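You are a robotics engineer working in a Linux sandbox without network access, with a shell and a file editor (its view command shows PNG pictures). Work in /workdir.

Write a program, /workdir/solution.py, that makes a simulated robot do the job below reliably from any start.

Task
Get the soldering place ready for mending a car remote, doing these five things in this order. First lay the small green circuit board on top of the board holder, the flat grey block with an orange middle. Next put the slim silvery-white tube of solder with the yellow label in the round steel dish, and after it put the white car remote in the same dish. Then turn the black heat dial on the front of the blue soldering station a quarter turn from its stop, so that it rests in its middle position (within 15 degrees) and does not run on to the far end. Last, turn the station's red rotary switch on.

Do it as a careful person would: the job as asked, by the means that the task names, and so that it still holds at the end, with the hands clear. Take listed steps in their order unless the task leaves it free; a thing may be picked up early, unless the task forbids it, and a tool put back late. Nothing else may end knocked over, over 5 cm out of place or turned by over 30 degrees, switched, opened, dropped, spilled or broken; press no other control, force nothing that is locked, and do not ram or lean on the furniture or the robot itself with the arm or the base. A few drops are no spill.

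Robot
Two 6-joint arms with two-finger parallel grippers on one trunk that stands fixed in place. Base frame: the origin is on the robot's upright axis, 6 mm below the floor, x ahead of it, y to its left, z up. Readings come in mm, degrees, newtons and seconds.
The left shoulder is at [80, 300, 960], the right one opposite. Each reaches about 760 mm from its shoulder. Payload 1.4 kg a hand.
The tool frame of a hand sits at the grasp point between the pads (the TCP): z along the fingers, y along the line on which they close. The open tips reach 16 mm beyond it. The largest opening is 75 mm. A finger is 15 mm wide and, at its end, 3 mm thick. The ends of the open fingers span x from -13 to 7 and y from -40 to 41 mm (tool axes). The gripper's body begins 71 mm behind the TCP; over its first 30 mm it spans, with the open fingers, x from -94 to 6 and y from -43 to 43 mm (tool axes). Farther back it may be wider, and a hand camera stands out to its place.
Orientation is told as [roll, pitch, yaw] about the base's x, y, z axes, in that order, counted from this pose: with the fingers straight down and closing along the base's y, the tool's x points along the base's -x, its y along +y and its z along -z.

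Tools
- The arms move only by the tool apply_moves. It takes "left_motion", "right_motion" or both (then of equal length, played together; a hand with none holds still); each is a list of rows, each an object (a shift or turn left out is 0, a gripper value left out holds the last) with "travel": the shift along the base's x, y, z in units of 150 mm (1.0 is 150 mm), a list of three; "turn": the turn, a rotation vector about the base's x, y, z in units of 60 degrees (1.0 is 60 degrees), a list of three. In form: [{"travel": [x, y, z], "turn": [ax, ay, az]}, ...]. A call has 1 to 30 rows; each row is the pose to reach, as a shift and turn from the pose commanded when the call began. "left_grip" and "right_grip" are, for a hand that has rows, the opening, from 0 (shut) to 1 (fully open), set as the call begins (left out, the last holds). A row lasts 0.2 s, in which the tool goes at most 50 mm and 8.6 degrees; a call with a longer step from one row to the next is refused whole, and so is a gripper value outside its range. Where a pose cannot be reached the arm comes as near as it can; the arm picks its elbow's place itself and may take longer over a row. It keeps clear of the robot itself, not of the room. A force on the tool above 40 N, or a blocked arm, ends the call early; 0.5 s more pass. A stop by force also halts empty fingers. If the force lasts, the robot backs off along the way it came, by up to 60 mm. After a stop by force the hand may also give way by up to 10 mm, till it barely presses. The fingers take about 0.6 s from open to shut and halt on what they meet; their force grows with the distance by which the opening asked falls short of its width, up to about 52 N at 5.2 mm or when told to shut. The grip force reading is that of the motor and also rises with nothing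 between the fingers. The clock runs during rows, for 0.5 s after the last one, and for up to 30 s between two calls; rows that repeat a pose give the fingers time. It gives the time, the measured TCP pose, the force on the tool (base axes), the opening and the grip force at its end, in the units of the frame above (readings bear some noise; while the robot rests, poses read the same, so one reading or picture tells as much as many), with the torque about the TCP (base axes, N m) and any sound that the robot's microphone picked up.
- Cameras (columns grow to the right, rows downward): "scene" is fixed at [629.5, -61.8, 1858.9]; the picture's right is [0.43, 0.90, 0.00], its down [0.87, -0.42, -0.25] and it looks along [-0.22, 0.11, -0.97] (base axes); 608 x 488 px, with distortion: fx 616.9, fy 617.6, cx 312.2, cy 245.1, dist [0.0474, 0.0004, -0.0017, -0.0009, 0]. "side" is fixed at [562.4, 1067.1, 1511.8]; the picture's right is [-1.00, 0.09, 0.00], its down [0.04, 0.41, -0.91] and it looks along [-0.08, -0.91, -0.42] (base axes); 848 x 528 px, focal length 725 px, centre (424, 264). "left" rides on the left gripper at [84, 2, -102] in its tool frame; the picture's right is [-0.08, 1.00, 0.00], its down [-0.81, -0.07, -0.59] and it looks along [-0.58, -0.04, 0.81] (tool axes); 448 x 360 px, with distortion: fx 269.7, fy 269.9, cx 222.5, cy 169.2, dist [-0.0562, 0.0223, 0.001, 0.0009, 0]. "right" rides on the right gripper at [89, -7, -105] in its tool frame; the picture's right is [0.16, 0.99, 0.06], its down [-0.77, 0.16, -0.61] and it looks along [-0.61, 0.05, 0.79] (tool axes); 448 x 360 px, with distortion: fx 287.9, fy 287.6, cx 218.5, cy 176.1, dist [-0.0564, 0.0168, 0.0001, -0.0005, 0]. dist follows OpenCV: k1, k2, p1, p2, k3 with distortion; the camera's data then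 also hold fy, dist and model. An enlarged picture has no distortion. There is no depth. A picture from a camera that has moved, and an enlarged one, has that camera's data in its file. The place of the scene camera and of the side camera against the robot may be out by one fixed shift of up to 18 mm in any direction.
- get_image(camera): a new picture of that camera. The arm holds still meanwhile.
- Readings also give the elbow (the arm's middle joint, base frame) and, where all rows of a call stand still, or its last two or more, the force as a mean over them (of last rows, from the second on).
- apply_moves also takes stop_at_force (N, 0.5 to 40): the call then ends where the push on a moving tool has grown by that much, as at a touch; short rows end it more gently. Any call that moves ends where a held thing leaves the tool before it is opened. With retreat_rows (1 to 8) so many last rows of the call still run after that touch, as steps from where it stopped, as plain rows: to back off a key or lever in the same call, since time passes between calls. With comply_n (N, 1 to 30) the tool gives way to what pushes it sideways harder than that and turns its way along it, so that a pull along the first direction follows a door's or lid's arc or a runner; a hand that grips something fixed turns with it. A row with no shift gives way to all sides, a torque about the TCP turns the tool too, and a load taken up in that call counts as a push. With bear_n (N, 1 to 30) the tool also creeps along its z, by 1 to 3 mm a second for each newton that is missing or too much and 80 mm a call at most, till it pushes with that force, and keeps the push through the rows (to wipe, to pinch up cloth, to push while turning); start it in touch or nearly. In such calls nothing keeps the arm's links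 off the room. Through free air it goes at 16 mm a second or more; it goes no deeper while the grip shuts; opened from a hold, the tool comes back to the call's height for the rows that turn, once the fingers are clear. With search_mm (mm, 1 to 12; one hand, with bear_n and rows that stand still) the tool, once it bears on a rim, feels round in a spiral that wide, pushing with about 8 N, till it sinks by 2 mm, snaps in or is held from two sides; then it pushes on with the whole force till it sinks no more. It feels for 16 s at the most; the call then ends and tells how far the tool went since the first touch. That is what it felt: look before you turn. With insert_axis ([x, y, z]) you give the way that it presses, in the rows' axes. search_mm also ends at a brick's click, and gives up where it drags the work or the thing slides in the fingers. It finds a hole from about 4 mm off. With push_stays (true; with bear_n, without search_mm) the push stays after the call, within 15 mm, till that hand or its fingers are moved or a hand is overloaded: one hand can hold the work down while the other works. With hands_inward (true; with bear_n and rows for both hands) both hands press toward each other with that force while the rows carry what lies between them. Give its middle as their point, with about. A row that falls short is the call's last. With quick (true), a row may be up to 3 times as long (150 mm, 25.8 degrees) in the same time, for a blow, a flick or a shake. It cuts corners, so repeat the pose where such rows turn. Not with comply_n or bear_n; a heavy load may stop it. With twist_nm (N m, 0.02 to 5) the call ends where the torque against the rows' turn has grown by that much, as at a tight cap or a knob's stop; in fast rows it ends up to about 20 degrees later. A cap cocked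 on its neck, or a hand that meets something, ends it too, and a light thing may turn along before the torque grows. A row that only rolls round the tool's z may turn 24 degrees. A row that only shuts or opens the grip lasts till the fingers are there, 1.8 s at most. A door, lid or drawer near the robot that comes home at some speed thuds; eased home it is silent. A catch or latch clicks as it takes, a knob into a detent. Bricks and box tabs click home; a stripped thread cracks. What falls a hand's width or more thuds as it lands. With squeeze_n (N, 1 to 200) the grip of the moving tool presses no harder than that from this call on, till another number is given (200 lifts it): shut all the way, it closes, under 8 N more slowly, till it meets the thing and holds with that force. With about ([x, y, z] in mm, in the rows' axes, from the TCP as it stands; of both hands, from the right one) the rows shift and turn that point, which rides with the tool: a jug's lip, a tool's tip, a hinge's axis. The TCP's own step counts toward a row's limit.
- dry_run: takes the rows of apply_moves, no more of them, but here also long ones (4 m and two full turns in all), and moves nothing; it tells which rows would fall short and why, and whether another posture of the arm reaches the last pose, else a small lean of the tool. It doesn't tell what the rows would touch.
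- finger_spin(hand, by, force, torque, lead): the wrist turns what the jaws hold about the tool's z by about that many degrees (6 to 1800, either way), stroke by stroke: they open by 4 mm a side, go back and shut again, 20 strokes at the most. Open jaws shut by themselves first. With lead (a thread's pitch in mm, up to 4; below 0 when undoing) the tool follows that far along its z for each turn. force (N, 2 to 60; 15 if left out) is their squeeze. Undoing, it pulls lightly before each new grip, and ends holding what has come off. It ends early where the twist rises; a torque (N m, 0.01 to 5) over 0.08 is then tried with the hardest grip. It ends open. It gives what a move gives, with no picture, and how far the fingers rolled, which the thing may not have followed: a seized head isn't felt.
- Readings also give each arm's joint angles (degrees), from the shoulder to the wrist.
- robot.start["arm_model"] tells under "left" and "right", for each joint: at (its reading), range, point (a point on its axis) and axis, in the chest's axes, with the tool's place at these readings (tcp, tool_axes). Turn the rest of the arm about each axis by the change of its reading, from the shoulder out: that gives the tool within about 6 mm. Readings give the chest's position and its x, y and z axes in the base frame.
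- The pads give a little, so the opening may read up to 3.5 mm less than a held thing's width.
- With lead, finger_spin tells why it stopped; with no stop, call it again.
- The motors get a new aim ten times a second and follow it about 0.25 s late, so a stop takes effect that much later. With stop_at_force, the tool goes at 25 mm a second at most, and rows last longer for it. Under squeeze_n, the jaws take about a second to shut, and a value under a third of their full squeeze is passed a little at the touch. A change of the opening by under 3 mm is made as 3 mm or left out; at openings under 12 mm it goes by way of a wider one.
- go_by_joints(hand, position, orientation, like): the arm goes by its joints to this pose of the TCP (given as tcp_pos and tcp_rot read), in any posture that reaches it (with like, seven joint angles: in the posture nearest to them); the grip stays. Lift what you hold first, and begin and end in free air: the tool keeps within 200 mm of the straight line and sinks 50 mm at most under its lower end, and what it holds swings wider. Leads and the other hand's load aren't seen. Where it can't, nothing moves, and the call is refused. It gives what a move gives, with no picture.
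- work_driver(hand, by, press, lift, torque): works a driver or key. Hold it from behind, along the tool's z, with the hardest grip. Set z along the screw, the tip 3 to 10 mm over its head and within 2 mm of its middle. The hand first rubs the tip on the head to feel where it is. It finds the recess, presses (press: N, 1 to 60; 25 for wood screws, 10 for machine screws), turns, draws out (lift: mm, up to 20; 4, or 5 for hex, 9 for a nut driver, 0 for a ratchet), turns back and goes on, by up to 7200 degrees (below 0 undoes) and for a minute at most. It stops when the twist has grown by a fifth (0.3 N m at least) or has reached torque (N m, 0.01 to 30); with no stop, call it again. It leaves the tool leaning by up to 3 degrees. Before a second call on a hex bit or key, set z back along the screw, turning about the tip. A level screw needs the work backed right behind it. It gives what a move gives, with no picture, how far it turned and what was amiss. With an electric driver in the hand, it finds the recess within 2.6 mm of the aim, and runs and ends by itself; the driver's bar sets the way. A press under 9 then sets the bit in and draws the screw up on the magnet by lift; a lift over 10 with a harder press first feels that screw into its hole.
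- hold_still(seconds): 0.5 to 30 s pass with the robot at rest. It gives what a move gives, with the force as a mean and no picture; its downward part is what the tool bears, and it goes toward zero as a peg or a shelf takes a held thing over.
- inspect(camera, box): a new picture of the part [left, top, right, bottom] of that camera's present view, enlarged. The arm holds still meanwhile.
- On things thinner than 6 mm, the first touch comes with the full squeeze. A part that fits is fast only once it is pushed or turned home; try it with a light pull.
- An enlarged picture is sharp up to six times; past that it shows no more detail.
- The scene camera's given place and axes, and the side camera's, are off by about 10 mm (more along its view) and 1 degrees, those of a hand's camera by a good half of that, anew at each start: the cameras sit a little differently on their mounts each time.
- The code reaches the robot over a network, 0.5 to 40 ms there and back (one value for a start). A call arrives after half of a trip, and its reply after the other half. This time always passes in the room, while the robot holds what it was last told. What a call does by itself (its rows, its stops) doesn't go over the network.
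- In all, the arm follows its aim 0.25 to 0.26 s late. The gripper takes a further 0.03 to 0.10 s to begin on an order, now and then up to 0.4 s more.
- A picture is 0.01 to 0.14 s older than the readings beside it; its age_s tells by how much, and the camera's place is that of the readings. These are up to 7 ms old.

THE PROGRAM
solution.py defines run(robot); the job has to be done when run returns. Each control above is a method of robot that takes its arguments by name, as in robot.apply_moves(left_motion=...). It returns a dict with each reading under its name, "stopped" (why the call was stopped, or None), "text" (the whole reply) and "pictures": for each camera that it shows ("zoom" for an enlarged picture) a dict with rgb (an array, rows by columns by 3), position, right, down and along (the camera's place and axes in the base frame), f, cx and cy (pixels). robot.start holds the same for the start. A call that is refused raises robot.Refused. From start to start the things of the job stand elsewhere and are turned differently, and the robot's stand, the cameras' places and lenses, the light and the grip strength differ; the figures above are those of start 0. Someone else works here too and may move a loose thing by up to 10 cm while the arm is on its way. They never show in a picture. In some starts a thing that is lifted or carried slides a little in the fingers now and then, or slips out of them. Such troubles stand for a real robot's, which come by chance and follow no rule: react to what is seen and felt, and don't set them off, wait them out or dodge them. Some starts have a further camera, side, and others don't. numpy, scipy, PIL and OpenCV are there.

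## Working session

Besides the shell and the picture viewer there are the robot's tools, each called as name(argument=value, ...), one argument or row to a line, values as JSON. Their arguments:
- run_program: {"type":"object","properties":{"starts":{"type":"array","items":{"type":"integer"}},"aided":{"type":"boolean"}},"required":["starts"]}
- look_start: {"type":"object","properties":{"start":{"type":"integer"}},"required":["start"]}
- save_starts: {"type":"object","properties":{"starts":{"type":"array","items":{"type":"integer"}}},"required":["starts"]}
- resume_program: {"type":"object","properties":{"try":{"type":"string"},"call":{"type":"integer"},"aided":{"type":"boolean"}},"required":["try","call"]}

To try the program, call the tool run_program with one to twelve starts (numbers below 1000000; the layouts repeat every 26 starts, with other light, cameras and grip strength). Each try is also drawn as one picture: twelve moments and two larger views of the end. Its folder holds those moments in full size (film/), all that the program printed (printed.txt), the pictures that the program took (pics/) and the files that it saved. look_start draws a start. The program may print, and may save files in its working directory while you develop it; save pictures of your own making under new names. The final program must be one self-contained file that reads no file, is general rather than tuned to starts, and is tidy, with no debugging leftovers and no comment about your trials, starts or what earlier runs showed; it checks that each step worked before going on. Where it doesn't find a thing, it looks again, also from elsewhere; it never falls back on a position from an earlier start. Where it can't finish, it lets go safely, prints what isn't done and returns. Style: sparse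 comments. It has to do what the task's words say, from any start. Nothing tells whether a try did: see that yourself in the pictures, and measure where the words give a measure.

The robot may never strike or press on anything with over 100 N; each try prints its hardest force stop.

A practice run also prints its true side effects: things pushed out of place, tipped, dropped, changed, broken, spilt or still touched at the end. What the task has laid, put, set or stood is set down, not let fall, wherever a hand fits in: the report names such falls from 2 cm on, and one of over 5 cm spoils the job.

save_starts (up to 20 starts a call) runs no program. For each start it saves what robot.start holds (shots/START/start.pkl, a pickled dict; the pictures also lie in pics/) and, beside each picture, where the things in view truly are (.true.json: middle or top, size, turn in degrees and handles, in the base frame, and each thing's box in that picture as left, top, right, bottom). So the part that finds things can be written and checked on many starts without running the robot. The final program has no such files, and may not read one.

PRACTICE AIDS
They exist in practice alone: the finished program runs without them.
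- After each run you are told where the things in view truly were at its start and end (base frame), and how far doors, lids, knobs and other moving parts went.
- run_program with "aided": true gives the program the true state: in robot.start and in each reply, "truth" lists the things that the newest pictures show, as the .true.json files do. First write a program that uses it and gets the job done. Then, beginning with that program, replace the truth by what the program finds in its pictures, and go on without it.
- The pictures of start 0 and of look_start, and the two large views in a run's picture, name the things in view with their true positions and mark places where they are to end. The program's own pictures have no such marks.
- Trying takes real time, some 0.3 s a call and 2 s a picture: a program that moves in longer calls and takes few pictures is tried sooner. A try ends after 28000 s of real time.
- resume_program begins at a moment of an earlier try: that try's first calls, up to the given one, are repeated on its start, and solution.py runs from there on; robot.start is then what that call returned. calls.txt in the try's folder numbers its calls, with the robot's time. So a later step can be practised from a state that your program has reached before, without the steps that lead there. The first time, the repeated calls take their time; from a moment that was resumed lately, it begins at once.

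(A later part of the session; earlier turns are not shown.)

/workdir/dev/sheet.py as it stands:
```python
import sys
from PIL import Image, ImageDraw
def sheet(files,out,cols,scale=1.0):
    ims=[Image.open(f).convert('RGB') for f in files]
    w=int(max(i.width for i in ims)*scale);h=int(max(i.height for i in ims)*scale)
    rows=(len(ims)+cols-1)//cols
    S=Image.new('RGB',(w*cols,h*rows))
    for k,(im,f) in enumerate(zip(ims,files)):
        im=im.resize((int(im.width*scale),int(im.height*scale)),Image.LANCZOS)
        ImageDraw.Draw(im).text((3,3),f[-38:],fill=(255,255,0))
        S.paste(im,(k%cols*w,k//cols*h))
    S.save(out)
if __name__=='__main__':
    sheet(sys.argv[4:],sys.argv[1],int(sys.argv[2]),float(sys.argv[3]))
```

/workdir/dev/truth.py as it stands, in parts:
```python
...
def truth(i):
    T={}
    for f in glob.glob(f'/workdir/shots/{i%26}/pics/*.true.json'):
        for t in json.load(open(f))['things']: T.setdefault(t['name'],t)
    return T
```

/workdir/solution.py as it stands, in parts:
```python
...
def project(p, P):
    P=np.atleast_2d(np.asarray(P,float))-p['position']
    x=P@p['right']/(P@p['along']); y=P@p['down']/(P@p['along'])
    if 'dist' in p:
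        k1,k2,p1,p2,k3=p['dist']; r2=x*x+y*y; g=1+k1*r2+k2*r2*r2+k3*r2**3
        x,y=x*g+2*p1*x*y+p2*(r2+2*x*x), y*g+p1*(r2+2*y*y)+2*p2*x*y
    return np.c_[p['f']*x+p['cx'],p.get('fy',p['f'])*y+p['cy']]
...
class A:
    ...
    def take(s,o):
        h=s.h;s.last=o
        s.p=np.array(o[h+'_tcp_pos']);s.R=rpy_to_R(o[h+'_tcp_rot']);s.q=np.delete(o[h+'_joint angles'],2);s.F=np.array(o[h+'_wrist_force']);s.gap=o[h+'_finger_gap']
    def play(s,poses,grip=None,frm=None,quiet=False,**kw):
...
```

```bash
cd /workdir; mkdir -p src; cat > src/a_core.py <<'E'
"""Gets the soldering place ready: board on holder, solder and remote in dish, dial to middle, switch on.

Lengths are in mm and angles in degrees. Arms and cameras are first calibrated against each other by
matching the bench's wood grain between their pictures; all later work is done in that common frame.
"""
import itertools

import cv2
import numpy as np
from scipy import ndimage
from scipy.optimize import least_squares
from scipy.spatial.transform import Rotation

SIDES = {"left": 1, "right": -1}
UP = np.array([0.0, 0.0, 1.0])
TOOL_DOWN = np.diag([-1.0, 1.0, -1.0])
UPPER_ARM, FOREARM, WRIST, HAND, FINGER_OFFSET, ELBOW_BEND = 264.0, 252.2, 74.0, 166.3, 44.0, 13.76
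JOINT_LOW = np.array([-148.0, -88, 2, -88, 2, -118])
JOINT_HIGH = np.array([173.0, 118, 175, 88, 178, 118])
FULL_GAP = 75.0
BENCH_GUESS = 900.0


class Trouble(Exception):
    """A step cannot be finished."""


# ---------------------------------------------------------------- geometry

def turn(vector):
    return Rotation.from_rotvec(np.array(vector, float), degrees=True).as_matrix()


def about(axis, angle):
    c, s = np.cos(np.radians(angle)), np.sin(np.radians(angle))
    k = "xyz".index(axis)
    i, j = (k + 1) % 3, (k + 2) % 3
    m = np.zeros(np.shape(angle) + (3, 3))
    m[..., k, k], m[..., i, i], m[..., j, j], m[..., i, j], m[..., j, i] = 1, c, c, -s, s
    return m


def turn_between(start, end):
    return Rotation.from_matrix(end @ start.T).as_rotvec(degrees=True)


def heading(angle):
    return about("z", angle)[..., 0]


def bearing(vector):
    return np.degrees(np.arctan2(vector[1], vector[0]))


def wrap(angle, period=360.0):
    return (angle + period / 2) % period - period / 2


def hand_axes(head, lean, roll=0.0, bank=0.0):
    """Tool axes with the fingers leaning from straight down toward the heading."""
    return about("z", head) @ about("x", bank) @ about("y", -lean) @ TOOL_DOWN @ about("z", roll)


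def arm_base(sign):
    return np.array([60.0, 300.0 * sign, 960.0])


def forward(sign, q):
    axes = about("z", -sign * q[0])
    point = arm_base(sign) + 20 * axes[:, 0]
    for angle, length in ((q[1], UPPER_ARM), (q[2] - ELBOW_BEND, FOREARM), (q[3] + ELBOW_BEND, WRIST)):
        axes = axes @ about("y", angle)
        point = point + length * axes[:, 2]
    axes = axes @ about("x", -sign * (q[4] - 90)) @ about("z", -sign * q[5])
    return point + axes @ [FINGER_OFFSET, 0, HAND], axes


def inverse(sign, point, axes):
    """Joint angles of one or many tool poses, and the reach that is left over."""
    x, z = axes[..., 0], axes[..., 2]
    wrist = point - FINGER_OFFSET * x - HAND * z - arm_base(sign)
    head = np.arctan2(wrist[..., 1], wrist[..., 0])
    c, s = np.cos(head), np.sin(head)
    pitch = np.arctan2(z[..., 0] * c + z[..., 1] * s, z[..., 2])
    out = np.hypot(wrist[..., 0], wrist[..., 1]) - 20 - WRIST * np.sin(pitch)
    up = wrist[..., 2] - WRIST * np.cos(pitch)
    span = np.hypot(out, up)
    bend = np.arccos(np.clip((span ** 2 - UPPER_ARM ** 2 - FOREARM ** 2) / (2 * UPPER_ARM * FOREARM), -1, 0.998))
    shoulder = np.arctan2(out, up) - np.arctan2(FOREARM * np.sin(bend), UPPER_ARM + FOREARM * np.cos(bend))
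    level = np.stack([np.cos(pitch) * c, np.cos(pitch) * s, -np.sin(pitch)], -1)
    roll = np.arctan2(np.sum(np.cross(level, x) * z, -1), np.sum(level * x, -1))
    swing = np.arcsin(np.clip(z[..., 1] * c - z[..., 0] * s, -1, 1))
    q = np.stack([-sign * head, shoulder, bend, wrap(pitch - shoulder - bend, 2 * np.pi), sign * swing, -sign * roll], -1)
    return np.degrees(q) + [0, 0, ELBOW_BEND, -ELBOW_BEND, 90, 0], UPPER_ARM + FOREARM - span


def joint_error(fit, q):
    """True minus read joint angles: fixed offsets, and sag that grows with the lever of the arm's weight."""
    wrist = 0.12 * np.sin(np.radians(q[..., 1] + q[..., 2] + q[..., 3]))
    elbow = wrist + 0.48 * np.sin(np.radians(q[..., 1] + q[..., 2] - ELBOW_BEND))
    shoulder = elbow + 0.78 * np.sin(np.radians(q[..., 1]))
    none = np.zeros_like(wrist)
    return fit[:6] + np.stack([none, fit[6] * shoulder, fit[7] * elbow, fit[8] * wrist, none, none], -1)


def true_pose(sign, fit, q, point, axes):
    read_point, read_axes = forward(sign, q)
    real_point, real_axes = forward(sign, q + joint_error(fit, q))
    return point + real_point - read_point, real_axes @ read_axes.T @ axes


# ---------------------------------------------------------------- arms

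class Arm:
    """One arm, moved by true poses. fit: 6 joint offsets, 3 sags, the camera's shift and turn on its mount."""

    def __init__(self, robot, side):
        self.robot, self.side, self.sign = robot, side, SIDES[side]
        self.fit = np.zeros(15)
        self.shift = np.zeros(3)
        self.trim = np.zeros(6)
        self.parked = False
        self.read(robot.start)
        self.command = self.reading

    def read(self, reply):
        side = self.side
        angles = Rotation.from_euler("xyz", reply[side + "_tcp_rot"], degrees=True)
        self.reading = np.array(reply[side + "_tcp_pos"], float), angles.as_matrix() @ TOOL_DOWN
        self.q = np.delete(np.array(reply[side + "_joint angles"], float), 2)
        self.gap = reply[side + "_finger_gap"]
        self.force = np.array(reply[side + "_wrist_force"], float)

    def pose(self):
        point, axes = true_pose(self.sign, self.fit, self.q, *self.reading)
        return point + self.shift, axes

    def joints(self, point, axes):
        q, spare = inverse(self.sign, point - self.shift, axes)
        return q - joint_error(self.fit, q - self.fit[:6]), spare

    def reaches(self, point, axes, spare=6.0, margin=3.0):
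        q, left = self.joints(point, axes)
        return (left > spare) & np.all((q > JOINT_LOW + margin) & (q < JOINT_HIGH - margin), -1)

    def play(self, path, gap=None, **options):
        """Runs through commanded joint angles, one row each. False if the robot cut the motion short."""
        poses = [forward(self.sign, np.clip(q, JOINT_LOW + 0.5, JOINT_HIGH - 0.5)) for q in path]
        rows = [row for start, end in zip([self.command] + poses, poses) for row in between(start, end, 48, 8.4)]
        if gap is not None:
            options[self.side + "_grip"] = float(np.clip(gap / FULL_GAP, 0, 1))
        for first in range(0, len(rows), 30):
            part = rows[first:first + 30]
            options[self.side + "_motion"] = [{"travel": ((point - self.command[0]) / 150).tolist(),
                                               "turn": (turn_between(self.command[1], axes) / 60).tolist()}
                                              for point, axes in part]
            reply = self.robot.apply_moves(**options)
            self.read(reply)
            if reply["stopped"] or "out of reach" in reply["text"]:
                self.command = self.reading
                return False
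            self.command = part[-1]
        return True

    def glide(self, *poses, step=30.0, **options):
        """Straight lines through true poses."""
        starts = [self.pose()] + list(poses)
        rows = [row for start, end in zip(starts, poses) for row in between(start, end, step, 7.5)]
        return self.play([self.joints(*row)[0] + self.trim for row in rows], **options)

    def swing(self, point, axes, **options):
        """A move by the joints, for free air."""
        self.parked, self.trim = False, np.zeros(6)
        start, end = inverse(self.sign, *self.command)[0], self.joints(point, axes)[0]
        poses = [forward(self.sign, q) for q in np.linspace(start, end, 11)]
        count = 10 * max(max(np.linalg.norm(b[0] - a[0]) / 42, np.linalg.norm(turn_between(a[1], b[1])) / 8)
                         for a, b in zip(poses, poses[1:]))
        return self.play(list(np.linspace(start, end, int(count) + 2)[1:]) + [end], **options)

    def lag(self, point, axes):
        """Joint angles still missing to a true pose."""
        return self.joints(point, axes)[0] - self.joints(*self.pose())[0]

    def settle(self, point, axes, within=1.0, tries=6):
        """Trims the command until joint friction no longer keeps the tool off the pose."""
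        for _ in range(tries):
            if np.linalg.norm(point - self.pose()[0]) < within:
                break
            self.trim = np.clip(self.trim + self.lag(point, axes), -2.5, 2.5)
            self.glide((point, axes))

    def grip(self, gap, rows=4, **options):
        return self.play([inverse(self.sign, *self.command)[0]] * rows, gap=gap, **options)

    def anchor(self):
        """In free air: makes the commanded pose known exactly."""
        point, axes = self.reading
        angles = Rotation.from_matrix(axes @ TOOL_DOWN).as_euler("xyz", degrees=True)
        try:
            self.read(self.robot.go_by_joints(hand=self.side, position=point.tolist(), orientation=angles.tolist(),
                                              like=np.insert(self.q, 2, 0).tolist()))
            self.command = point, axes
        except self.robot.Refused:
            pass

    def park(self):
        if self.parked:
            return
        point, axes = self.pose()
        if point[2] < BENCH_GUESS + 95:
            self.glide((np.r_[point[:2], BENCH_GUESS + 105], axes))
        self.shift = np.zeros(3)
        self.swing(np.array([215.0, 500.0 * self.sign, BENCH_GUESS + 150]), hand_axes(52 * self.sign, 15))
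        self.anchor()
        self.parked = True


def between(start, end, step, angle):
    shift, twist = end[0] - start[0], turn_between(start[1], end[1])
    count = int(max(np.linalg.norm(shift) / step, np.linalg.norm(twist) / angle)) + 1
    return [(start[0] + shift * k / count, turn(twist * k / count) @ start[1]) for k in range(1, count)] + [end]


# ---------------------------------------------------------------- pictures

class View:
    """An undistorted picture and its camera; axes holds right, down and along as columns."""

    def __init__(self, picture):
        self.lens = np.array([[picture["f"], 0, picture["cx"]],
                              [0, picture.get("fy", picture["f"]), picture["cy"]], [0, 0, 1.0]])
        self.rgb = np.ascontiguousarray(picture["rgb"], np.uint8)
        self.size = np.array(self.rgb.shape[1::-1])
        if picture.get("dist") is not None:
            maps = cv2.initUndistortRectifyMap(self.lens, np.array(picture["dist"], float), None, self.lens,
                                               tuple(self.size), cv2.CV_32FC1)
            self.rgb = cv2.remap(self.rgb, *maps, cv2.INTER_LINEAR, borderMode=cv2.BORDER_REPLICATE)
        self.place = np.array(picture["position"], float)
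        self.axes = Rotation.from_matrix(np.c_[picture["right"], picture["down"], picture["along"]]).as_matrix()

    def moved(self, change):
        view = object.__new__(View)
        view.__dict__.update(self.__dict__, place=self.place + change[:3], axes=turn(change[3:6]) @ self.axes)
        return view

    def project(self, points):
        seen = (points - self.place) @ self.axes @ self.lens.T
        return seen[..., :2] / np.maximum(seen[..., 2:], 1e-3)

    def shows(self, points, border=2):
        pixels = self.project(points)
        return np.all((pixels > border) & (pixels < self.size - 1 - border), -1)

    def rays(self, pixels):
        return np.insert(np.asarray(pixels, float), 2, 1, -1) @ np.linalg.inv(self.lens).T @ self.axes.T

    def on_level(self, pixels, height):
        rays = self.rays(pixels)
        return self.place + rays * (height - self.place[2]) / rays[..., 2:]

    def plan(self, image, corner, shape, cell):
        """The image laid onto a level plane (rows along x, columns along y), and where it reaches."""
        warp = self.lens @ self.axes.T @ np.c_[[0, cell, 0], [cell, 0, 0], corner - self.place]
        flags = cv2.INTER_LINEAR | cv2.WARP_INVERSE_MAP
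        inside = cv2.warpPerspective(np.full(image.shape[:2], 255, np.uint8), warp, shape[::-1], flags=flags) == 255
        ahead = warp[2, 0] * np.arange(shape[1]) + warp[2, 1] * np.arange(shape[0])[:, None] + warp[2, 2] > 0
        return cv2.warpPerspective(image, warp, shape[::-1], flags=flags), inside & ahead


def blur(image, sigma):
    return cv2.GaussianBlur(image.astype(np.float32), (0, 0), sigma)


def disc(radius):
    size = 2 * max(int(round(radius)), 1) + 1
    return cv2.getStructuringElement(cv2.MORPH_ELLIPSE, (size, size))


def morph(mask, operation, radius):
    return cv2.morphologyEx(mask.astype(np.uint8), operation, disc(radius)) > 0


def tones(rgb, sigma=1.0):
    """Log brightness, log red over green and log green over blue."""
    logs = np.log(blur(rgb, sigma) + 4)
    return np.dstack([logs.mean(2), logs[..., 0] - logs[..., 1], logs[..., 1] - logs[..., 2]])


def wood_mask(tone, wood):
    off = tone - wood
    return (np.hypot(off[..., 1], off[..., 2]) < 0.14) & (off[..., 0] > -0.8) & (off[..., 0] < 0.45)


def grain(brightness, mask, fine, coarse):
    """Band-passed texture of even contrast within the mask."""
    weight = mask.astype(np.float32)

    def smooth(image, sigma):
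        return blur(image * weight, sigma) / np.maximum(blur(weight, sigma), 1e-3)

    band = smooth(brightness, fine) - smooth(brightness, coarse)
    band -= smooth(band, coarse)
    return weight * band / np.sqrt(smooth(band * band, 2 * coarse) + 0.004 ** 2)


class GrainMap:
    """The bench's wood grain as the scene camera sees it; places a hand camera by matching its picture."""

    CORNER, SHAPE, PATCH = np.array([280.0, -600.0]), (640, 1120), 360

    def __init__(self, views, height):
        self.height = height
        middle = np.zeros(self.SHAPE, bool)
        middle[180:460, 200:950] = True
        self.texture, count = np.zeros(self.SHAPE + (2,), np.float32), np.zeros(self.SHAPE, np.float32)
        plans = [view.plan(tones(view.rgb), np.r_[self.CORNER, height], self.SHAPE, 1.0) for view in views]
        wood = np.median(np.concatenate([tone[inside & middle] for tone, inside in plans]), 0)
        for tone, inside in plans:
            mask = morph(morph(inside & wood_mask(tone, wood), cv2.MORPH_CLOSE, 1), cv2.MORPH_ERODE, 3)
            self.texture += np.dstack([grain(tone[..., 0], mask, 2.3, 8), grain(tone[..., 0], mask, 1.0, 5)])
            count += mask
        self.texture = np.dstack([self.texture / np.maximum(count, 1)[..., None], count > 0]).astype(np.float32)

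    def cut(self, corner, count, cell):
        start = corner[:2] - self.CORNER
        return cv2.warpAffine(self.texture, np.array([[cell, 0, start[1]], [0, cell, start[0]]]), (count, count),
                              flags=cv2.INTER_LINEAR | cv2.WARP_INVERSE_MAP)

    def locate(self, view, wide):
        """The view at its true place and bench points that it matched, or None."""
        pixels = np.dstack(np.meshgrid(np.arange(view.size[0]), np.arange(view.size[1])))
        rays = view.rays(pixels)
        steep = -rays[..., 2] > 0.28 * np.linalg.norm(rays, axis=2)
        spots = (view.on_level(pixels[steep], self.height)[:, :2] - self.CORNER).T
        on_wood = ndimage.map_coordinates(self.texture[..., 2], spots, order=0) > 0
        if on_wood.sum() < 3000:
            return None
        tone = tones(view.rgb)
        samples = tone[steep][on_wood]
        warmth = samples[:, 1] + samples[:, 2]
        wood = np.median(samples[warmth > np.percentile(warmth, 75) - 0.15], 0)
        mask = morph(morph(steep & wood_mask(tone, wood), cv2.MORPH_CLOSE, 1), cv2.MORPH_ERODE, 3)
        image = np.dstack([tones(view.rgb, 0.6)[..., 0], mask]).astype(np.float32)
        corner = np.r_[view.place[:2] + 160 * heading(bearing(view.axes[:, 2]))[:2] - self.PATCH / 2, self.height]
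        found = [self.align(view, image, corner, guess, 0) for guess in self.guesses(view, image, corner, wide)]
        best = max(found, key=lambda f: f[1] * np.sqrt(len(f[2])))
        change, likeness, points = self.align(view, image, corner, best[0], 1)
        self.last = best[1], likeness, len(points)  #DEV
        if best[1] < 0.55 or likeness < 0.4 or len(points) < 2500:
            return None
        return view.moved(change), points[np.random.default_rng(0).choice(len(points), 24)]

    def guesses(self, view, image, corner, wide):
        count, reach = self.PATCH // 3, 22 if wide else 5
        texture = self.cut(corner - 3 * reach, count + 2 * reach, 3.0)[..., 0].copy()
        angles = np.arange(-7.5, 8, 2.5) if wide else [-1.5, 0, 1.5]
        found = []
        for change in itertools.product([0.0], [0.0], [-18, -6, 6, 18] if wide else [0], angles, angles, angles):
            change = np.array(change)
            if np.linalg.norm(change[3:]) > 9.5:
                continue
            seen, inside = view.moved(change).plan(image, corner, (count, count), 3.0)
            inside &= seen[..., 1] > 0.99
            score = cv2.matchTemplate(texture, grain(seen[..., 0], inside, 0.8, 8 / 3), cv2.TM_CCORR)
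            change[:2] = 3 * (np.array(np.unravel_index(score.argmax(), score.shape)) - reach)
            found.append((score.max() / np.sqrt(inside.sum() + 100), change))
        return [change for _, change in sorted(found, key=lambda f: -f[0])[:8 if wide else 3]]

    def align(self, view, image, corner, change, level):
        cell, fine, coarse = ((3.0, 2.4, 8), (1.5, 1.3, 5))[level]
        count = int(self.PATCH / cell)
        known = self.cut(corner, count, cell)
        prior = np.diag([0.025] * 3 + [0.25] * 3)
        for _ in range(15):
            moved = view.moved(change)
            seen, mask = moved.plan(image, corner, (count, count), cell)
            mask &= (seen[..., 1] > 0.99) & (known[..., 2] > 0.99)
            seen = grain(seen[..., 0], mask, fine / cell, coarse / cell)
            mask = morph(mask, cv2.MORPH_ERODE, 1)
            points = corner + cell * np.insert(np.argwhere(mask), 2, 0, 1)
            if len(points) * cell ** 2 < 2000:
                return change, 0.0, points
            slope = np.dstack(np.gradient((seen + known[..., level]) / 2, cell))[mask]
            ray = points - moved.place
            slope = np.c_[slope, -np.sum(slope * ray[:, :2], 1) / ray[:, 2]]
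            jacobian = np.c_[slope, np.radians(np.cross(ray, slope))]
            error = (seen - known[..., level])[mask]
            weighted = jacobian.T / (1 + error ** 2)
            change = change + 1.4 * np.linalg.solve(weighted @ jacobian + prior, weighted @ error - prior @ change)
        return change, np.corrcoef(seen[mask], known[..., level][mask])[0, 1], points


E
cat > src/b_rig.py <<'E'
# ---------------------------------------------------------------- calibration

FINGERTIPS = np.array([[1.5, -38.7, 16.0], [1.5, 38.7, 16.0]])
SURVEY_POSES = [(440, 230, 0), (430, 330, -55), (520, 210, 25), (420, 70, 65), (560, 130, -15), (450, 170, -60)]


class Rig:
    """The robot with its arms and cameras in one calibrated frame."""

    SCENE_SPREAD = np.r_[8, 8, 14, [0.8] * 3, 12]
    ARM_SPREAD = np.r_[1.4, 1.2, 1.2, 2.2, 1.6, 1.6, [0.7] * 3, [3.5] * 3, [0.4] * 3]

    def __init__(self, robot):
        self.robot = robot
        self.arms = [Arm(robot, side) for side in SIDES]
        self.overview = View(robot.start["pictures"]["scene"])
        self.scene_fit = np.zeros(7)
        self.matches, self.tips, self.mounts = [], {}, {}
        self.tiles, self.map = [], None
        for arm in self.arms:
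            mount = View(robot.start["pictures"][arm.side])
            point, axes = arm.reading
            mount.place, mount.axes = (mount.place - point) @ axes, axes.T @ mount.axes
            self.mounts[arm] = mount

    @property
    def bench(self):
        return BENCH_GUESS + self.scene_fit[6]

    def picture(self, camera, box=None):
        if box is None:
            return View(self.robot.get_image(camera=camera)["pictures"][camera])
        return View(self.robot.inspect(camera=camera, box=[int(edge) for edge in box])["pictures"]["zoom"])

    def scene_view(self, point=None, radius=0.0):
        box = None if point is None else box_around(self.overview.moved(self.scene_fit), point, radius)
        return self.picture("scene", box).moved(self.scene_fit)

    def scene_tiles(self):
        size = self.overview.size
        corners = [size * start for start in itertools.product([0, 0.45], repeat=2)]
        self.tiles = [self.picture("scene", np.r_[corner, corner + 0.55 * size]) for corner in corners]

    def mounted(self, arm, view):
        """The view, put where the arm's camera is now."""
        mount, view = self.mounts[arm].moved(arm.fit[9:]), view.moved(np.zeros(6))
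        point, axes = arm.pose()
        view.place, view.axes = point + axes @ mount.place, axes @ mount.axes
        return view

    def hand_view(self, arm, point=None, radius=0.0):
        box = None if point is None else box_around(self.mounted(arm, self.mounts[arm]), point, radius)
        return self.mounted(arm, self.picture(arm.side, box))

    def placed_view(self, arm):
        """A hand picture that also renews the arm's calibration where the grain can be matched."""
        view = self.hand_view(arm)
        placed = self.match(arm, view, False)
        if placed is None:
            return view
        self.adjust([arm], False)
        arm.shift = np.zeros(3)
        view, tool = self.mounted(arm, view), arm.pose()[0]
        arm.shift = np.clip(placed.place + placed.axes @ view.axes.T @ (tool - view.place) - tool, -2, 2)
        print('   shift', arm.shift.round(1))  #DEV
        return self.mounted(arm, view)

    def match(self, arm, view, wide):
        found = self.map.locate(view, wide)
        print('   match', arm.side, wide, np.round(getattr(self.map, 'last', 0), 2), found and np.r_[found[0].place - view.place, turn_between(view.axes, found[0].axes)].round(1))  #DEV
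        if found is None:
            return None
        placed, points = found
        pixels = placed.project(points)
        tool = placed.axes @ view.axes.T @ (arm.pose()[0] - view.place)
        wobbles = [np.r_[0.7 * axis, 0, 0, 0] for axis in np.eye(3)]
        wobbles += [np.r_[tool - turn(0.22 * axis) @ tool, 0.22 * axis] for axis in np.eye(3)]
        spread = np.array([(placed.moved(wobble).project(points) - pixels).ravel() for wobble in wobbles])
        weight = np.linalg.inv(np.linalg.cholesky(spread.T @ spread + 0.6 ** 2 * np.eye(pixels.size)))
        in_scene = self.overview.moved(self.scene_fit).project(points)
        self.matches.append((arm, arm.q, arm.reading, pixels, in_scene, weight))
        return placed

    def adjust(self, arms, with_scene):
        """Least squares over all matches for the arms' errors and, if asked, the scene camera and bench height."""
        def split(values):
            return (values[-7:] if with_scene else self.scene_fit), dict(zip(arms, values[:15 * len(arms)].reshape(-1, 15)))

        def errors(values):
            scene_fit, fits = split(values)
            scene = self.overview.moved(scene_fit)
            mounts = {arm: self.mounts[arm].moved(fit[9:]) for arm, fit in fits.items()}
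            parts = [scene_fit / self.SCENE_SPREAD] + [fit / self.ARM_SPREAD for fit in fits.values()]
            parts += [(mounts[arm].project(FINGERTIPS) - self.tips[arm]).ravel() / 0.5 for arm in arms if arm in self.tips]
            for arm, q, reading, pixels, in_scene, weight in self.matches:
                if arm in fits:
                    point, axes = true_pose(arm.sign, fits[arm], q, *reading)
                    points = scene.on_level(in_scene, BENCH_GUESS + scene_fit[6])
                    error = weight @ (mounts[arm].project((points - point) @ axes) - pixels).ravel()
                    parts.append(error / (1 + error @ error / 60) ** 0.25)
            return np.concatenate(parts)

        start = np.concatenate([arm.fit for arm in arms] + [self.scene_fit] * with_scene)
        self.scene_fit, fits = split(least_squares(errors, start, method="lm", ftol=1e-5).x)
        for arm, fit in fits.items():
            arm.fit = fit

    def survey_poses(self, arm):
        for x, y, aside in SURVEY_POSES:
            point = np.array([x, y * arm.sign, self.bench + 120])
            axes = hand_axes(bearing(point - arm_base(arm.sign)) + aside * arm.sign, np.arange(5.0, 60, 2))
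            usable = arm.reaches(point, axes, 10, 5)
            if usable.any():
                yield point, axes[usable.argmax()]

    def redraw_map(self):
        self.map = GrainMap([tile.moved(self.scene_fit) for tile in self.tiles], self.bench)

    def calibrate(self):
        for arm in self.arms:
            arm.park()
        self.scene_tiles()
        self.redraw_map()
        for arm in self.arms:
            views, matched = [], 0
            for pose in self.survey_poses(arm):
                arm.swing(*pose, gap=FULL_GAP)
                views.append(self.hand_view(arm))
                if (matched >= 2 and self.match(arm, views[-1], False)) or self.match(arm, views[-1], True):
                    matched += 1
                    self.adjust(self.arms, True)
                    self.redraw_map()
            arm.park()
            if matched < 2:
                raise Trouble(f"the {arm.side} hand's camera does not recognise the bench")
            tips = find_fingertips(views, self.mounts[arm])
            if tips is not None:
                self.tips[arm] = tips
        self.adjust(self.arms, True)
        self.redraw_map()
        print('scene', self.scene_fit.round(2), 'bench', self.bench, *[a.fit.round(2).tolist() for a in self.arms], list(self.tips.values()))  #DEV


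def box_around(view, point, radius):
    half = radius * view.lens[0, 0] / np.linalg.norm(point - view.place) / view.size[1]
    half = view.size * np.clip(half, 0.085, 0.49)
    middle = np.clip(view.project(point), half, view.size - half)
    return np.r_[middle - half, middle + half]


def find_fingertips(views, mount):
    return None


E
cat > src/dev.py <<'E'


# DEV harness
import pickle, time
np.set_printoptions(suppress=True, linewidth=200, precision=2)
class Rec:
    def __init__(s, robot):
        s.r = robot; s.start = robot.start; s.Refused = robot.Refused; s.log = [('start', {}, robot.start)]
        s.truth = {t['name']: t for t in robot.start.get('truth', [])}
    def __getattr__(s, name):
        def call(**kw):
            o = getattr(s.r, name)(**kw)
            s.log.append((name, pickle.loads(pickle.dumps(kw)), o))
            s.truth.update({t['name']: t for t in o.get('truth') or []})
            extra = [l for l in o['text'].split('\n') if not l.startswith(('left_', 'right_', 'time', 'chest')) and 'joints allow' not in l]
            if name not in ('inspect', 'get_image') and (extra or o['stopped']): print('  !!', len(s.log) - 1, name, o['stopped'], extra)
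            return o
        return call
_main = globals().get('experiment') or run
def run(robot):
    rec = Rec(robot); t0 = time.process_time()
    try: _main(rec)
    finally:
        pickle.dump(rec.log, open('log.pkl', 'wb')); print('cpu', round(time.process_time() - t0))
        print('\n' * 3000)
E
cat > dev/mk.sh <<'E'
#!/bin/bash
# mk.sh [experiment file]: dev build;  mk.sh final: clean build
cd /workdir
cat src/[a-z]_*.py > dev/sol.py
if [ "$1" = final ]; then grep -v '#DEV' dev/sol.py > solution.py; else cat dev/sol.py $1 src/dev.py > solution.py; fi
python3 -m py_compile solution.py; rm -rf __pycache__
E
chmod +x dev/mk.sh
cat > dev/e1.py <<'E'
def experiment(robot):
    rig=Rig(robot); rig.calibrate()
    T=robot.truth; L,R=rig.arms
    d=np.array(T['soldering heat dial']['pivot']);s=np.array(T['soldering station switch']['pivot']);m=(d+s)/2
    rig.scene_view(m,70)
    for off,hd,lean,roll in [([-110,0,75],0,35,0),([-80,0,45],0,42,0),([-70,30,40],-30,55,60),([-70,0,50],-20,65,90)]:
        p=m+off;Rm=hand_axes(hd,lean,roll)
        print('reach',L.reaches(p,Rm))
        if not L.reaches(p,Rm): continue
        L.swing(p,Rm)
        rig.placed_view(L); rig.hand_view(L,m,55)
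    L.swing(np.array([480,20,rig.bench+110.]),hand_axes(-60,60,-90),gap=0)
    R.swing(np.array([440,-90,rig.bench+110.]),hand_axes(40,50,0))
    rig.hand_view(R); rig.hand_view(R,L.pose()[0],40)
    sd=View(robot.start['pictures']['side'])
    R.park()
    for hd in (0,-90):
        L.swing(np.array([440,200,rig.bench+100.]),hand_axes(hd,0,0),gap=0)
        print(L.pose())
        rig.picture('side',box_around(sd,L.pose()[0]+[0,0,100],140)); rig.picture('side',box_around(sd,L.pose()[0]+[0,0,20],40))
    L.swing(np.array([600,200,rig.bench+200.]),hand_axes(0,90,90),gap=0);print(L.pose())
    rig.scene_view(L.pose()[0]-[80,0,0],150);rig.scene_view(L.pose()[0]-[20,0,0],50)
    L.swing(np.array([600,100,rig.bench+250.]),hand_axes(0,90,0),gap=0);print(L.pose())
    rig.scene_view(L.pose()[0]-[80,0,0],150);rig.scene_view(L.pose()[0]-[20,0,0],50)
    rng=np.random.default_rng(0);out=[]
    for p0,Rm in [(np.array([480,50,rig.bench+110.]),hand_axes(-20,28,0)),(np.array([720,100,rig.bench+190.]),hand_axes(-20,80,90))]:
        L.swing(p0,Rm);p=p0
        for k in range(40):
            p=np.clip(p+rng.normal(size=3)*rng.choice([1,3,8]),p0-15,p0+15)
            q=L.joints(p,Rm)[0];L.play([q]);out.append((q,inverse(1,*L.reading)[0],L.q,L.force))
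    pickle.dump((out,rig.scene_fit,[a.fit for a in rig.arms]),open('steps.pkl','wb'))
    L.park()
E
dev/mk.sh dev/e1.py
```

```text
(no output)
```

run_program(
  starts=[5,20],
  aided=true,
)

```text
start 5: the program ran to its end; ended at 165 s after 145 calls; force stops 0; side effects: key dish was pushed out of place; key dish hangs over the edge; picture: runs/006_start5/film.png
truly, at the start (base frame, mm): remote circuit board middle [379.0, -99.0, 894.0], turned 35.0 degrees; board holder middle [439.0, -383.0, 903.0], turned 47.0 degrees; solder dispenser middle [482.0, -127.0, 900.0], turned -18.0 degrees; steel parts dish middle [424.0, 161.0, 913.0], turned 86.0 degrees; car remote middle [401.0, 28.0, 899.0], turned 64.0 degrees; soldering heat dial middle [697.0, 49.0, 922.0], turned to 0.0 degrees (shut 0.0, open 180.0); soldering station switch middle [691.0, -9.0, 922.0], turned to 0.0 degrees (shut 0.0, open 90.0); grimy lock cylinder middle [479.0, 336.0, 908.0], turned 25.0 degrees; grimy lock cylinder middle [567.0, 323.0, 908.0], turned -13.0 degrees; ultrasonic start key middle [546.0, 508.0, 962.0], slid to -0.0 (shut 0.0, open 3.0); service bench drivers drawer middle [554.0, 389.0, 782.0], slid to 0.0 (shut 0.0, open 320.0); service bench pliers drawer middle [481.0, -352.0, 782.0], slid to 0.0 (shut 0.0, open 320.0); drill press guard middle [469.0, -766.0, 997.0], turned to 0.0 degrees (shut 0.0, open 110.0); soldering iron lead middle [583.0, 52.0, 899.0]; drill press chuck middle [525.0, -766.0, 1115.0], turned to 0.0 degrees (shut 0.0, open 360.0); drill press switch middle [466.0, -760.0, 1262.0], turned to 0.0 degrees (shut 0.0, open 90.0)
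truly, at the end (base frame, mm): remote circuit board middle [379.0, -99.0, 894.0], turned 35.0 degrees; board holder middle [439.0, -383.0, 903.0], turned 47.0 degrees; solder dispenser middle [482.0, -127.0, 900.0], turned -18.0 degrees; steel parts dish middle [372.0, 159.0, 913.0], turned 42.0 degrees; car remote middle [401.0, 28.0, 899.0], turned 64.0 degrees; soldering heat dial middle [697.0, 49.0, 922.0], turned to 0.0 degrees (shut 0.0, open 180.0); soldering station switch middle [691.0, -9.0, 922.0], turned to 0.0 degrees (shut 0.0, open 90.0); grimy lock cylinder middle [479.0, 336.0, 908.0], turned 25.0 degrees; ultrasonic start key middle [546.0, 508.0, 962.0], slid to -0.0 (shut 0.0, open 3.0); drill press guard middle [469.0, -766.0, 997.0], turned to 0.0 degrees (shut 0.0, open 110.0); service bench pliers drawer middle [481.0, -352.0, 782.0], slid to 0.0 (shut 0.0, open 320.0); drill press chuck middle [525.0, -766.0, 1115.0], turned to 0.0 degrees (shut 0.0, open 360.0); grimy lock cylinder middle [567.0, 323.0, 908.0], turned -13.0 degrees; drill press switch middle [466.0, -760.0, 1262.0], turned to 0.0 degrees (shut 0.0, open 90.0); service bench drivers drawer middle [554.0, 389.0, 782.0], slid to 0.0 (shut 0.0, open 320.0)
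truly, parts that move: soldering heat dial turns from 0 (shut) to 180 (open) degrees: 0 at the start, 0 to 0 on the way, 0 at the end; soldering station switch turns from 0 (shut) to 90 (open) degrees: 0 at the start, 0 to 0 on the way, 0 at the end; ultrasonic start key slides from 0 (shut) to 3 (open) mm: -0 at the start, -0 to -0 on the way, -0 at the end; service bench drivers drawer slides from 0 (shut) to 320 (open) mm: 0 at the start, 0 to 0 on the way, 0 at the end; service bench pliers drawer slides from 0 (shut) to 320 (open) mm: 0 at the start, 0 to 0 on the way, 0 at the end; drill press guard turns from 0 (shut) to 110 (open) degrees: 0 at the start, 0 to 0 on the way, 0 at the end; drill press chuck turns from 0 (shut) to 360 (open) degrees: 0 at the start, 0 to 0 on the way, 0 at the end; drill press switch turns from 0 (shut) to 90 (open) degrees: 0 at the start, 0 to 0 on the way, 0 at the end

start 20: the program ran to its end; ended at 166 s after 146 calls; force stops 2, the hardest at 47 N; side effects: none; picture: runs/006_start20/film.png
truly, at the start (base frame, mm): remote circuit board middle [429.0, -81.0, 899.0], turned 115.0 degrees; board holder middle [534.0, -244.0, 908.0], turned 37.0 degrees; solder dispenser middle [503.0, -75.0, 906.0], turned 157.0 degrees; steel parts dish middle [456.0, 198.0, 919.0], turned -87.0 degrees; car remote middle [421.0, 64.0, 905.0], turned -146.0 degrees; soldering heat dial middle [705.0, 106.0, 928.0], turned to 0.0 degrees (shut 0.0, open 180.0); soldering station switch middle [710.0, 48.0, 928.0], turned to 0.0 degrees (shut 0.0, open 90.0); grimy lock cylinder middle [440.0, 424.0, 914.0], turned 36.0 degrees; service bench pliers drawer middle [569.0, -329.0, 787.0], slid to 0.0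 (shut 0.0, open 320.0); grimy lock cylinder middle [532.0, 321.0, 914.0], turned 97.0 degrees; service bench drivers drawer middle [500.0, 413.0, 787.0], slid to 0.0 (shut 0.0, open 320.0); ultrasonic cleaner lid middle [582.0, 599.0, 1052.0], turned to -0.0 degrees (shut 0.0, open 95.0); iron rest middle [680.0, -166.0, 927.0], turned -85.0 degrees; soldering iron middle [681.0, -181.0, 947.0], turned -85.0 degrees
truly, at the end (base frame, mm): remote circuit board middle [429.0, -81.0, 899.0], turned 115.0 degrees; board holder middle [534.0, -244.0, 908.0], turned 37.0 degrees; solder dispenser middle [503.0, -75.0, 906.0], turned 157.0 degrees; steel parts dish middle [456.0, 197.0, 919.0], turned -89.0 degrees; car remote middle [421.0, 64.0, 905.0], turned -146.0 degrees; soldering heat dial middle [705.0, 106.0, 928.0], turned to 0.0 degrees (shut 0.0, open 180.0); soldering station switch middle [710.0, 48.0, 928.0], turned to 0.0 degrees (shut 0.0, open 90.0); ultrasonic start key middle [470.0, 528.0, 968.0], slid to -0.0 (shut 0.0, open 3.0); grimy lock cylinder middle [440.0, 424.0, 914.0], turned 36.0 degrees; ultrasonic cleaner lid middle [582.0, 599.0, 1052.0], turned to -0.0 degrees (shut 0.0, open 95.0); grimy lock cylinder middle [542.0, 312.0, 914.0], turned 116.0 degrees; service bench drivers drawer middle [500.0, 413.0, 787.0], slid to 0.0 (shut 0.0, open 320.0)
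truly, parts that move: soldering heat dial turns from 0 (shut) to 180 (open) degrees: 0 at the start, 0 to 0 on the way, 0 at the end; soldering station switch turns from 0 (shut) to 90 (open) degrees: 0 at the start, 0 to 0 on the way, 0 at the end; service bench pliers drawer slides from 0 (shut) to 320 (open) mm: 0 at the start, 0 to 0 on the way, 0 at the end; service bench drivers drawer slides from 0 (shut) to 320 (open) mm: 0 at the start, 0 to 0 on the way, 0 at the end; ultrasonic cleaner lid turns from 0 (shut) to 95 (open) degrees: -0 at the start, -0 to -0 on the way, -0 at the end; shell one drawer slides from 0 (shut) to 110 (open) mm: 0 at the start, 0 to 0 on the way, 0 at the end; ultrasonic start key slides from 0 (shut) to 3 (open) mm: -0 at the start, -0 to -0 on the way, -0 at the end; strike five drawer slides from 0 (shut) to 110 (open) mm: 0 at the start, 0 to 0 on the way, 0 at the end
```

```bash
cd /workdir; grep -v '^$' runs/006_start20/printed.txt | tr -s ' ' | cut -c1-330 | grep -v '^ \[' ; grep -E '!!|scene' runs/006_start5/printed.txt | cut -c1-400| tr -s ' '; ls runs/006_start20/pics | grep png | tr '\n' ' '; P=runs/006_start20/pics; python3 dev/sheet.py /tmp/a.png 4 1 $(ls $P/*.png | tail -16 | head -8)
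```

```text
 match left True [ 0.81 0.67 19207. ] [ 0.1 10.4 17.8 2.3 -0.8 -4.1]
 match left True [ 0.8 0.74 19322. ] [ 0.9 8.2 -0.6 -0.1 0.1 0.1]
 match left False [ 0.81 0.72 26420. ] [-0.3 -2.1 -1.9 0.5 0.1 0. ]
 match left False [ 0.82 0.71 20673. ] [ 0.9 -7.7 -2.3 0.6 -0.1 -0.3]
 match left False [ 0.85 0.73 22704. ] [-1. 1.4 1.1 0.5 0. 0.1]
 match left False [ 0.78 0.69 13266. ] [-0.5 -1.1 2. 0.7 -0.1 0.2]
 match right True [ 0.9 0.87 21444. ] [-2.8 5.1 6.4 -0.6 0. 1. ]
 match right True [ 0.89 0.87 21618. ] [ 0.5 -5. 0.1 0.6 0.5 0.2]
 match right False [ 0.9 0.85 16550. ] [ 0.6 0.1 -0.4 -0.3 0.2 -0.2]
 match right False [ 0.88 0.85 21458. ] [ 0.4 2.3 -3.3 -0.6 -0.1 0. ]
 match right False [ 0.85 0.84 12195. ] [-0.2 0.1 1.6 -0.3 0.2 0.1]
 match right False [ 0.91 0.89 18569. ] [ 2.2 0.3 0.2 -0.2 0.1 0.2]
scene [ 4.34 3.14 -30.92 -0.05 0.36 -0.37 -8.02] bench 891.9775244519999 [0.79, 0.28, -0.03, -0.44, 2.11, -3.88, 0.04, -0.03, 0.02, 6.6, 0.41, -6.85, 0.23, -0.13, 0.24] [0.06, 0.56, -0.2, 0.34, 0.53, -0.69, 0.07, -0.01, 0.11, 4.11, 2.41, -3.57, -0.16, -0.46, -0.12] []
reach False
reach False
reach True
 !! 39 apply_moves stopped in row 15 (left hand): the force on the tool passed its limit at 44 N (the readings are from after the stop); the commanded pose is now the measured one ['stops so far: 1, the hardest at 44 N', 'stopped in row 15 (left hand): the force on the tool passed its limit at 44 N (the readings are from after t
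 match left False [ 0.75 0.67 14511. ] [-1.2 0.7 -2.9 -0.8 -0.3 0.1]
 shift [-0.2 0.4 -1.6]
reach True
 !! 42 apply_moves stopped in row 7 (left hand): the force on the tool passed its limit at 47 N (the readings are from after the stop); the commanded pose is now the measured one ['stops so far: 2, the hardest at 47 N', 'stopped in row 7 (left hand): the force on the tool passed its limit at 47 N (the readings are from after the
 match left False [ 0.81 0.77 13994. ] [-0.8 0.8 2.2 0.1 0.4 0.3]
 shift [-1.3 0.9 0.1]
 !! 45 apply_moves None ['stops so far: 2, the hardest at 47 N']
 !! 46 apply_moves None ['stops so far: 2, the hardest at 47 N']
 !! 49 apply_moves None ['stops so far: 2, the hardest at 47 N']
 !! 50 go_by_joints None ['stops so far: 2, the hardest at 47 N']
 !! 51 apply_moves None ['stops so far: 2, the hardest at 47 N']
(array([489.97, 184.59, 993.54]), array([[-0.97, -0.03, 0.25],
 !! 54 apply_moves None ['stops so far: 2, the hardest at 47 N']
(array([466.9 , 195.39, 993.34]), array([[-0.03, 1. , 0.03],
 !! 57 apply_moves None ['stops so far: 2, the hardest at 47 N']
(array([ 627.67, 192.87, 1086.55]), array([[ 0.13, 0. , 0.99],
 !! 60 apply_moves None ['stops so far: 2, the hardest at 47 N']
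(array([ 622.57, 95.17, 1145.91]), array([[ 0.14, -0.01, 0.99],
 !! 63 apply_moves None ['stops so far: 2, the hardest at 47 N']
 !! 64 apply_moves None ['stops so far: 2, the hardest at 47 N']
 !! 65 apply_moves None ['stops so far: 2, the hardest at 47 N']
 !! 66 apply_moves None ['stops so far: 2, the hardest at 47 N']
 !! 67 apply_moves None ['stops so far: 2, the hardest at 47 N']
 !! 68 apply_moves None ['stops so far: 2, the hardest at 47 N']
 !! 69 apply_moves None ['stops so far: 2, the hardest at 47 N']
 !! 70 apply_moves None ['stops so far: 2, the hardest at 47 N']
 !! 71 apply_moves None ['stops so far: 2, the hardest at 47 N']
 !! 72 apply_moves None ['stops so far: 2, the hardest at 47 N']
 !! 73 apply_moves None ['stops so far: 2, the hardest at 47 N']
 !! 74 apply_moves None ['stops so far: 2, the hardest at 47 N']
 !! 75 apply_moves None ['stops so far: 2, the hardest at 47 N']
 !! 76 apply_moves None ['stops so far: 2, the hardest at 47 N']
 !! 77 apply_moves None ['stops so far: 2, the hardest at 47 N']
 !! 78 apply_moves None ['stops so far: 2, the hardest at 47 N']
 !! 79 apply_moves None ['stops so far: 2, the hardest at 47 N']
 !! 80 apply_moves None ['stops so far: 2, the hardest at 47 N']
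 !! 81 apply_moves None ['stops so far: 2, the hardest at 47 N']
 !! 82 apply_moves None ['stops so far: 2, the hardest at 47 N']
 !! 83 apply_moves None ['stops so far: 2, the hardest at 47 N']
 !! 84 apply_moves None ['stops so far: 2, the hardest at 47 N']
 !! 85 apply_moves None ['stops so far: 2, the hardest at 47 N']
 !! 86 apply_moves None ['stops so far: 2, the hardest at 47 N']
 !! 87 apply_moves None ['stops so far: 2, the hardest at 47 N']
 !! 88 apply_moves None ['stops so far: 2, the hardest at 47 N']
 !! 89 apply_moves None ['stops so far: 2, the hardest at 47 N']
 !! 90 apply_moves None ['stops so far: 2, the hardest at 47 N']
 !! 91 apply_moves None ['stops so far: 2, the hardest at 47 N']
 !! 92 apply_moves None ['stops so far: 2, the hardest at 47 N']
 !! 93 apply_moves None ['stops so far: 2, the hardest at 47 N']
 !! 94 apply_moves None ['stops so far: 2, the hardest at 47 N']
 !! 95 apply_moves None ['stops so far: 2, the hardest at 47 N']
 !! 96 apply_moves None ['stops so far: 2, the hardest at 47 N']
 !! 97 apply_moves None ['stops so far: 2, the hardest at 47 N']
 !! 98 apply_moves None ['stops so far: 2, the hardest at 47 N']
 !! 99 apply_moves None ['stops so far: 2, the hardest at 47 N']
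 !! 100 apply_moves None ['stops so far: 2, the hardest at 47 N']
 !! 101 apply_moves None ['stops so far: 2, the hardest at 47 N']
 !! 102 apply_moves None ['stops so far: 2, the hardest at 47 N']
 !! 103 apply_moves None ['stops so far: 2, the hardest at 47 N']
 !! 104 apply_moves None ['stops so far: 2, the hardest at 47 N']
 !! 105 apply_moves None ['stops so far: 2, the hardest at 47 N']
 !! 106 apply_moves None ['stops so far: 2, the hardest at 47 N']
 !! 107 apply_moves None ['stops so far: 2, the hardest at 47 N']
 !! 108 apply_moves None ['stops so far: 2, the hardest at 47 N']
 !! 109 apply_moves None ['stops so far: 2, the hardest at 47 N']
 !! 110 apply_moves None ['stops so far: 2, the hardest at 47 N']
 !! 111 apply_moves None ['stops so far: 2, the hardest at 47 N']
 !! 112 apply_moves None ['stops so far: 2, the hardest at 47 N']
 !! 113 apply_moves None ['stops so far: 2, the hardest at 47 N']
 !! 114 apply_moves None ['stops so far: 2, the hardest at 47 N']
 !! 115 apply_moves None ['stops so far: 2, the hardest at 47 N']
 !! 116 apply_moves None ['stops so far: 2, the hardest at 47 N']
 !! 117 apply_moves None ['stops so far: 2, the hardest at 47 N']
 !! 118 apply_moves None ['stops so far: 2, the hardest at 47 N']
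 !! 119 apply_moves None ['stops so far: 2, the hardest at 47 N']
 !! 120 apply_moves None ['stops so far: 2, the hardest at 47 N']
 !! 121 apply_moves None ['stops so far: 2, the hardest at 47 N']
 !! 122 apply_moves None ['stops so far: 2, the hardest at 47 N']
 !! 123 apply_moves None ['stops so far: 2, the hardest at 47 N']
 !! 124 apply_moves None ['stops so far: 2, the hardest at 47 N']
 !! 125 apply_moves None ['stops so far: 2, the hardest at 47 N']
 !! 126 apply_moves None ['stops so far: 2, the hardest at 47 N']
 !! 127 apply_moves None ['stops so far: 2, the hardest at 47 N']
 !! 128 apply_moves None ['stops so far: 2, the hardest at 47 N']
 !! 129 apply_moves None ['stops so far: 2, the hardest at 47 N']
 !! 130 apply_moves None ['stops so far: 2, the hardest at 47 N']
 !! 131 apply_moves None ['stops so far: 2, the hardest at 47 N']
 !! 132 apply_moves None ['stops so far: 2, the hardest at 47 N']
 !! 133 apply_moves None ['stops so far: 2, the hardest at 47 N']
 !! 134 apply_moves None ['stops so far: 2, the hardest at 47 N']
 !! 135 apply_moves None ['stops so far: 2, the hardest at 47 N']
 !! 136 apply_moves None ['stops so far: 2, the hardest at 47 N']
 !! 137 apply_moves None ['stops so far: 2, the hardest at 47 N']
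 !! 138 apply_moves None ['stops so far: 2, the hardest at 47 N']
 !! 139 apply_moves None ['stops so far: 2, the hardest at 47 N']
 !! 140 apply_moves None ['stops so far: 2, the hardest at 47 N']
 !! 141 apply_moves None ['stops so far: 2, the hardest at 47 N']
 !! 142 apply_moves None ['stops so far: 2, the hardest at 47 N']
 !! 143 apply_moves None ['stops so far: 2, the hardest at 47 N']
 !! 144 apply_moves None ['stops so far: 2, the hardest at 47 N']
 !! 145 apply_moves None ['stops so far: 2, the hardest at 47 N']
 !! 146 go_by_joints None ['stops so far: 2, the hardest at 47 N']
cpu 19
scene [-10.89 -2.94 -2.89 0.25 0.77 -0.51 -6.18] bench 893.8178406693888 [0.93, 0.21, 0.33, 0.71, 2.16, 0.02, 0.3, 0.08, -0.03, -1.74, 2.91, 7.12, 0.3, 0.1, -0.08] [-0.11, -0.4, 0.23, 1.36, 0.14, 0.49, 0.21, 0.09, 0.09, -1.45, 1.29, -1.23, -0.48, 0.27, -0.0] []
000_left.png 000_right.png 000_scene.png 000_side.png 007_zoom.png 008_zoom.png 009_zoom.png 010_zoom.png 012_left.png 015_left.png 018_left.png 020_left.png 023_left.png 025_left.png 030_right.png 033_right.png 036_right.png 038_right.png 041_right.png 043_right.png 047_zoom.png 049_left.png 050_zoom.png 053_left.png 054_zoom.png 058_right.png 059_zoom.png 064_zoom.png 065_zoom.png 068_zoom.png 069_zoom.png 071_zoom.png 072_zoom.png 075_zoom.png 076_zoom.png 
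```

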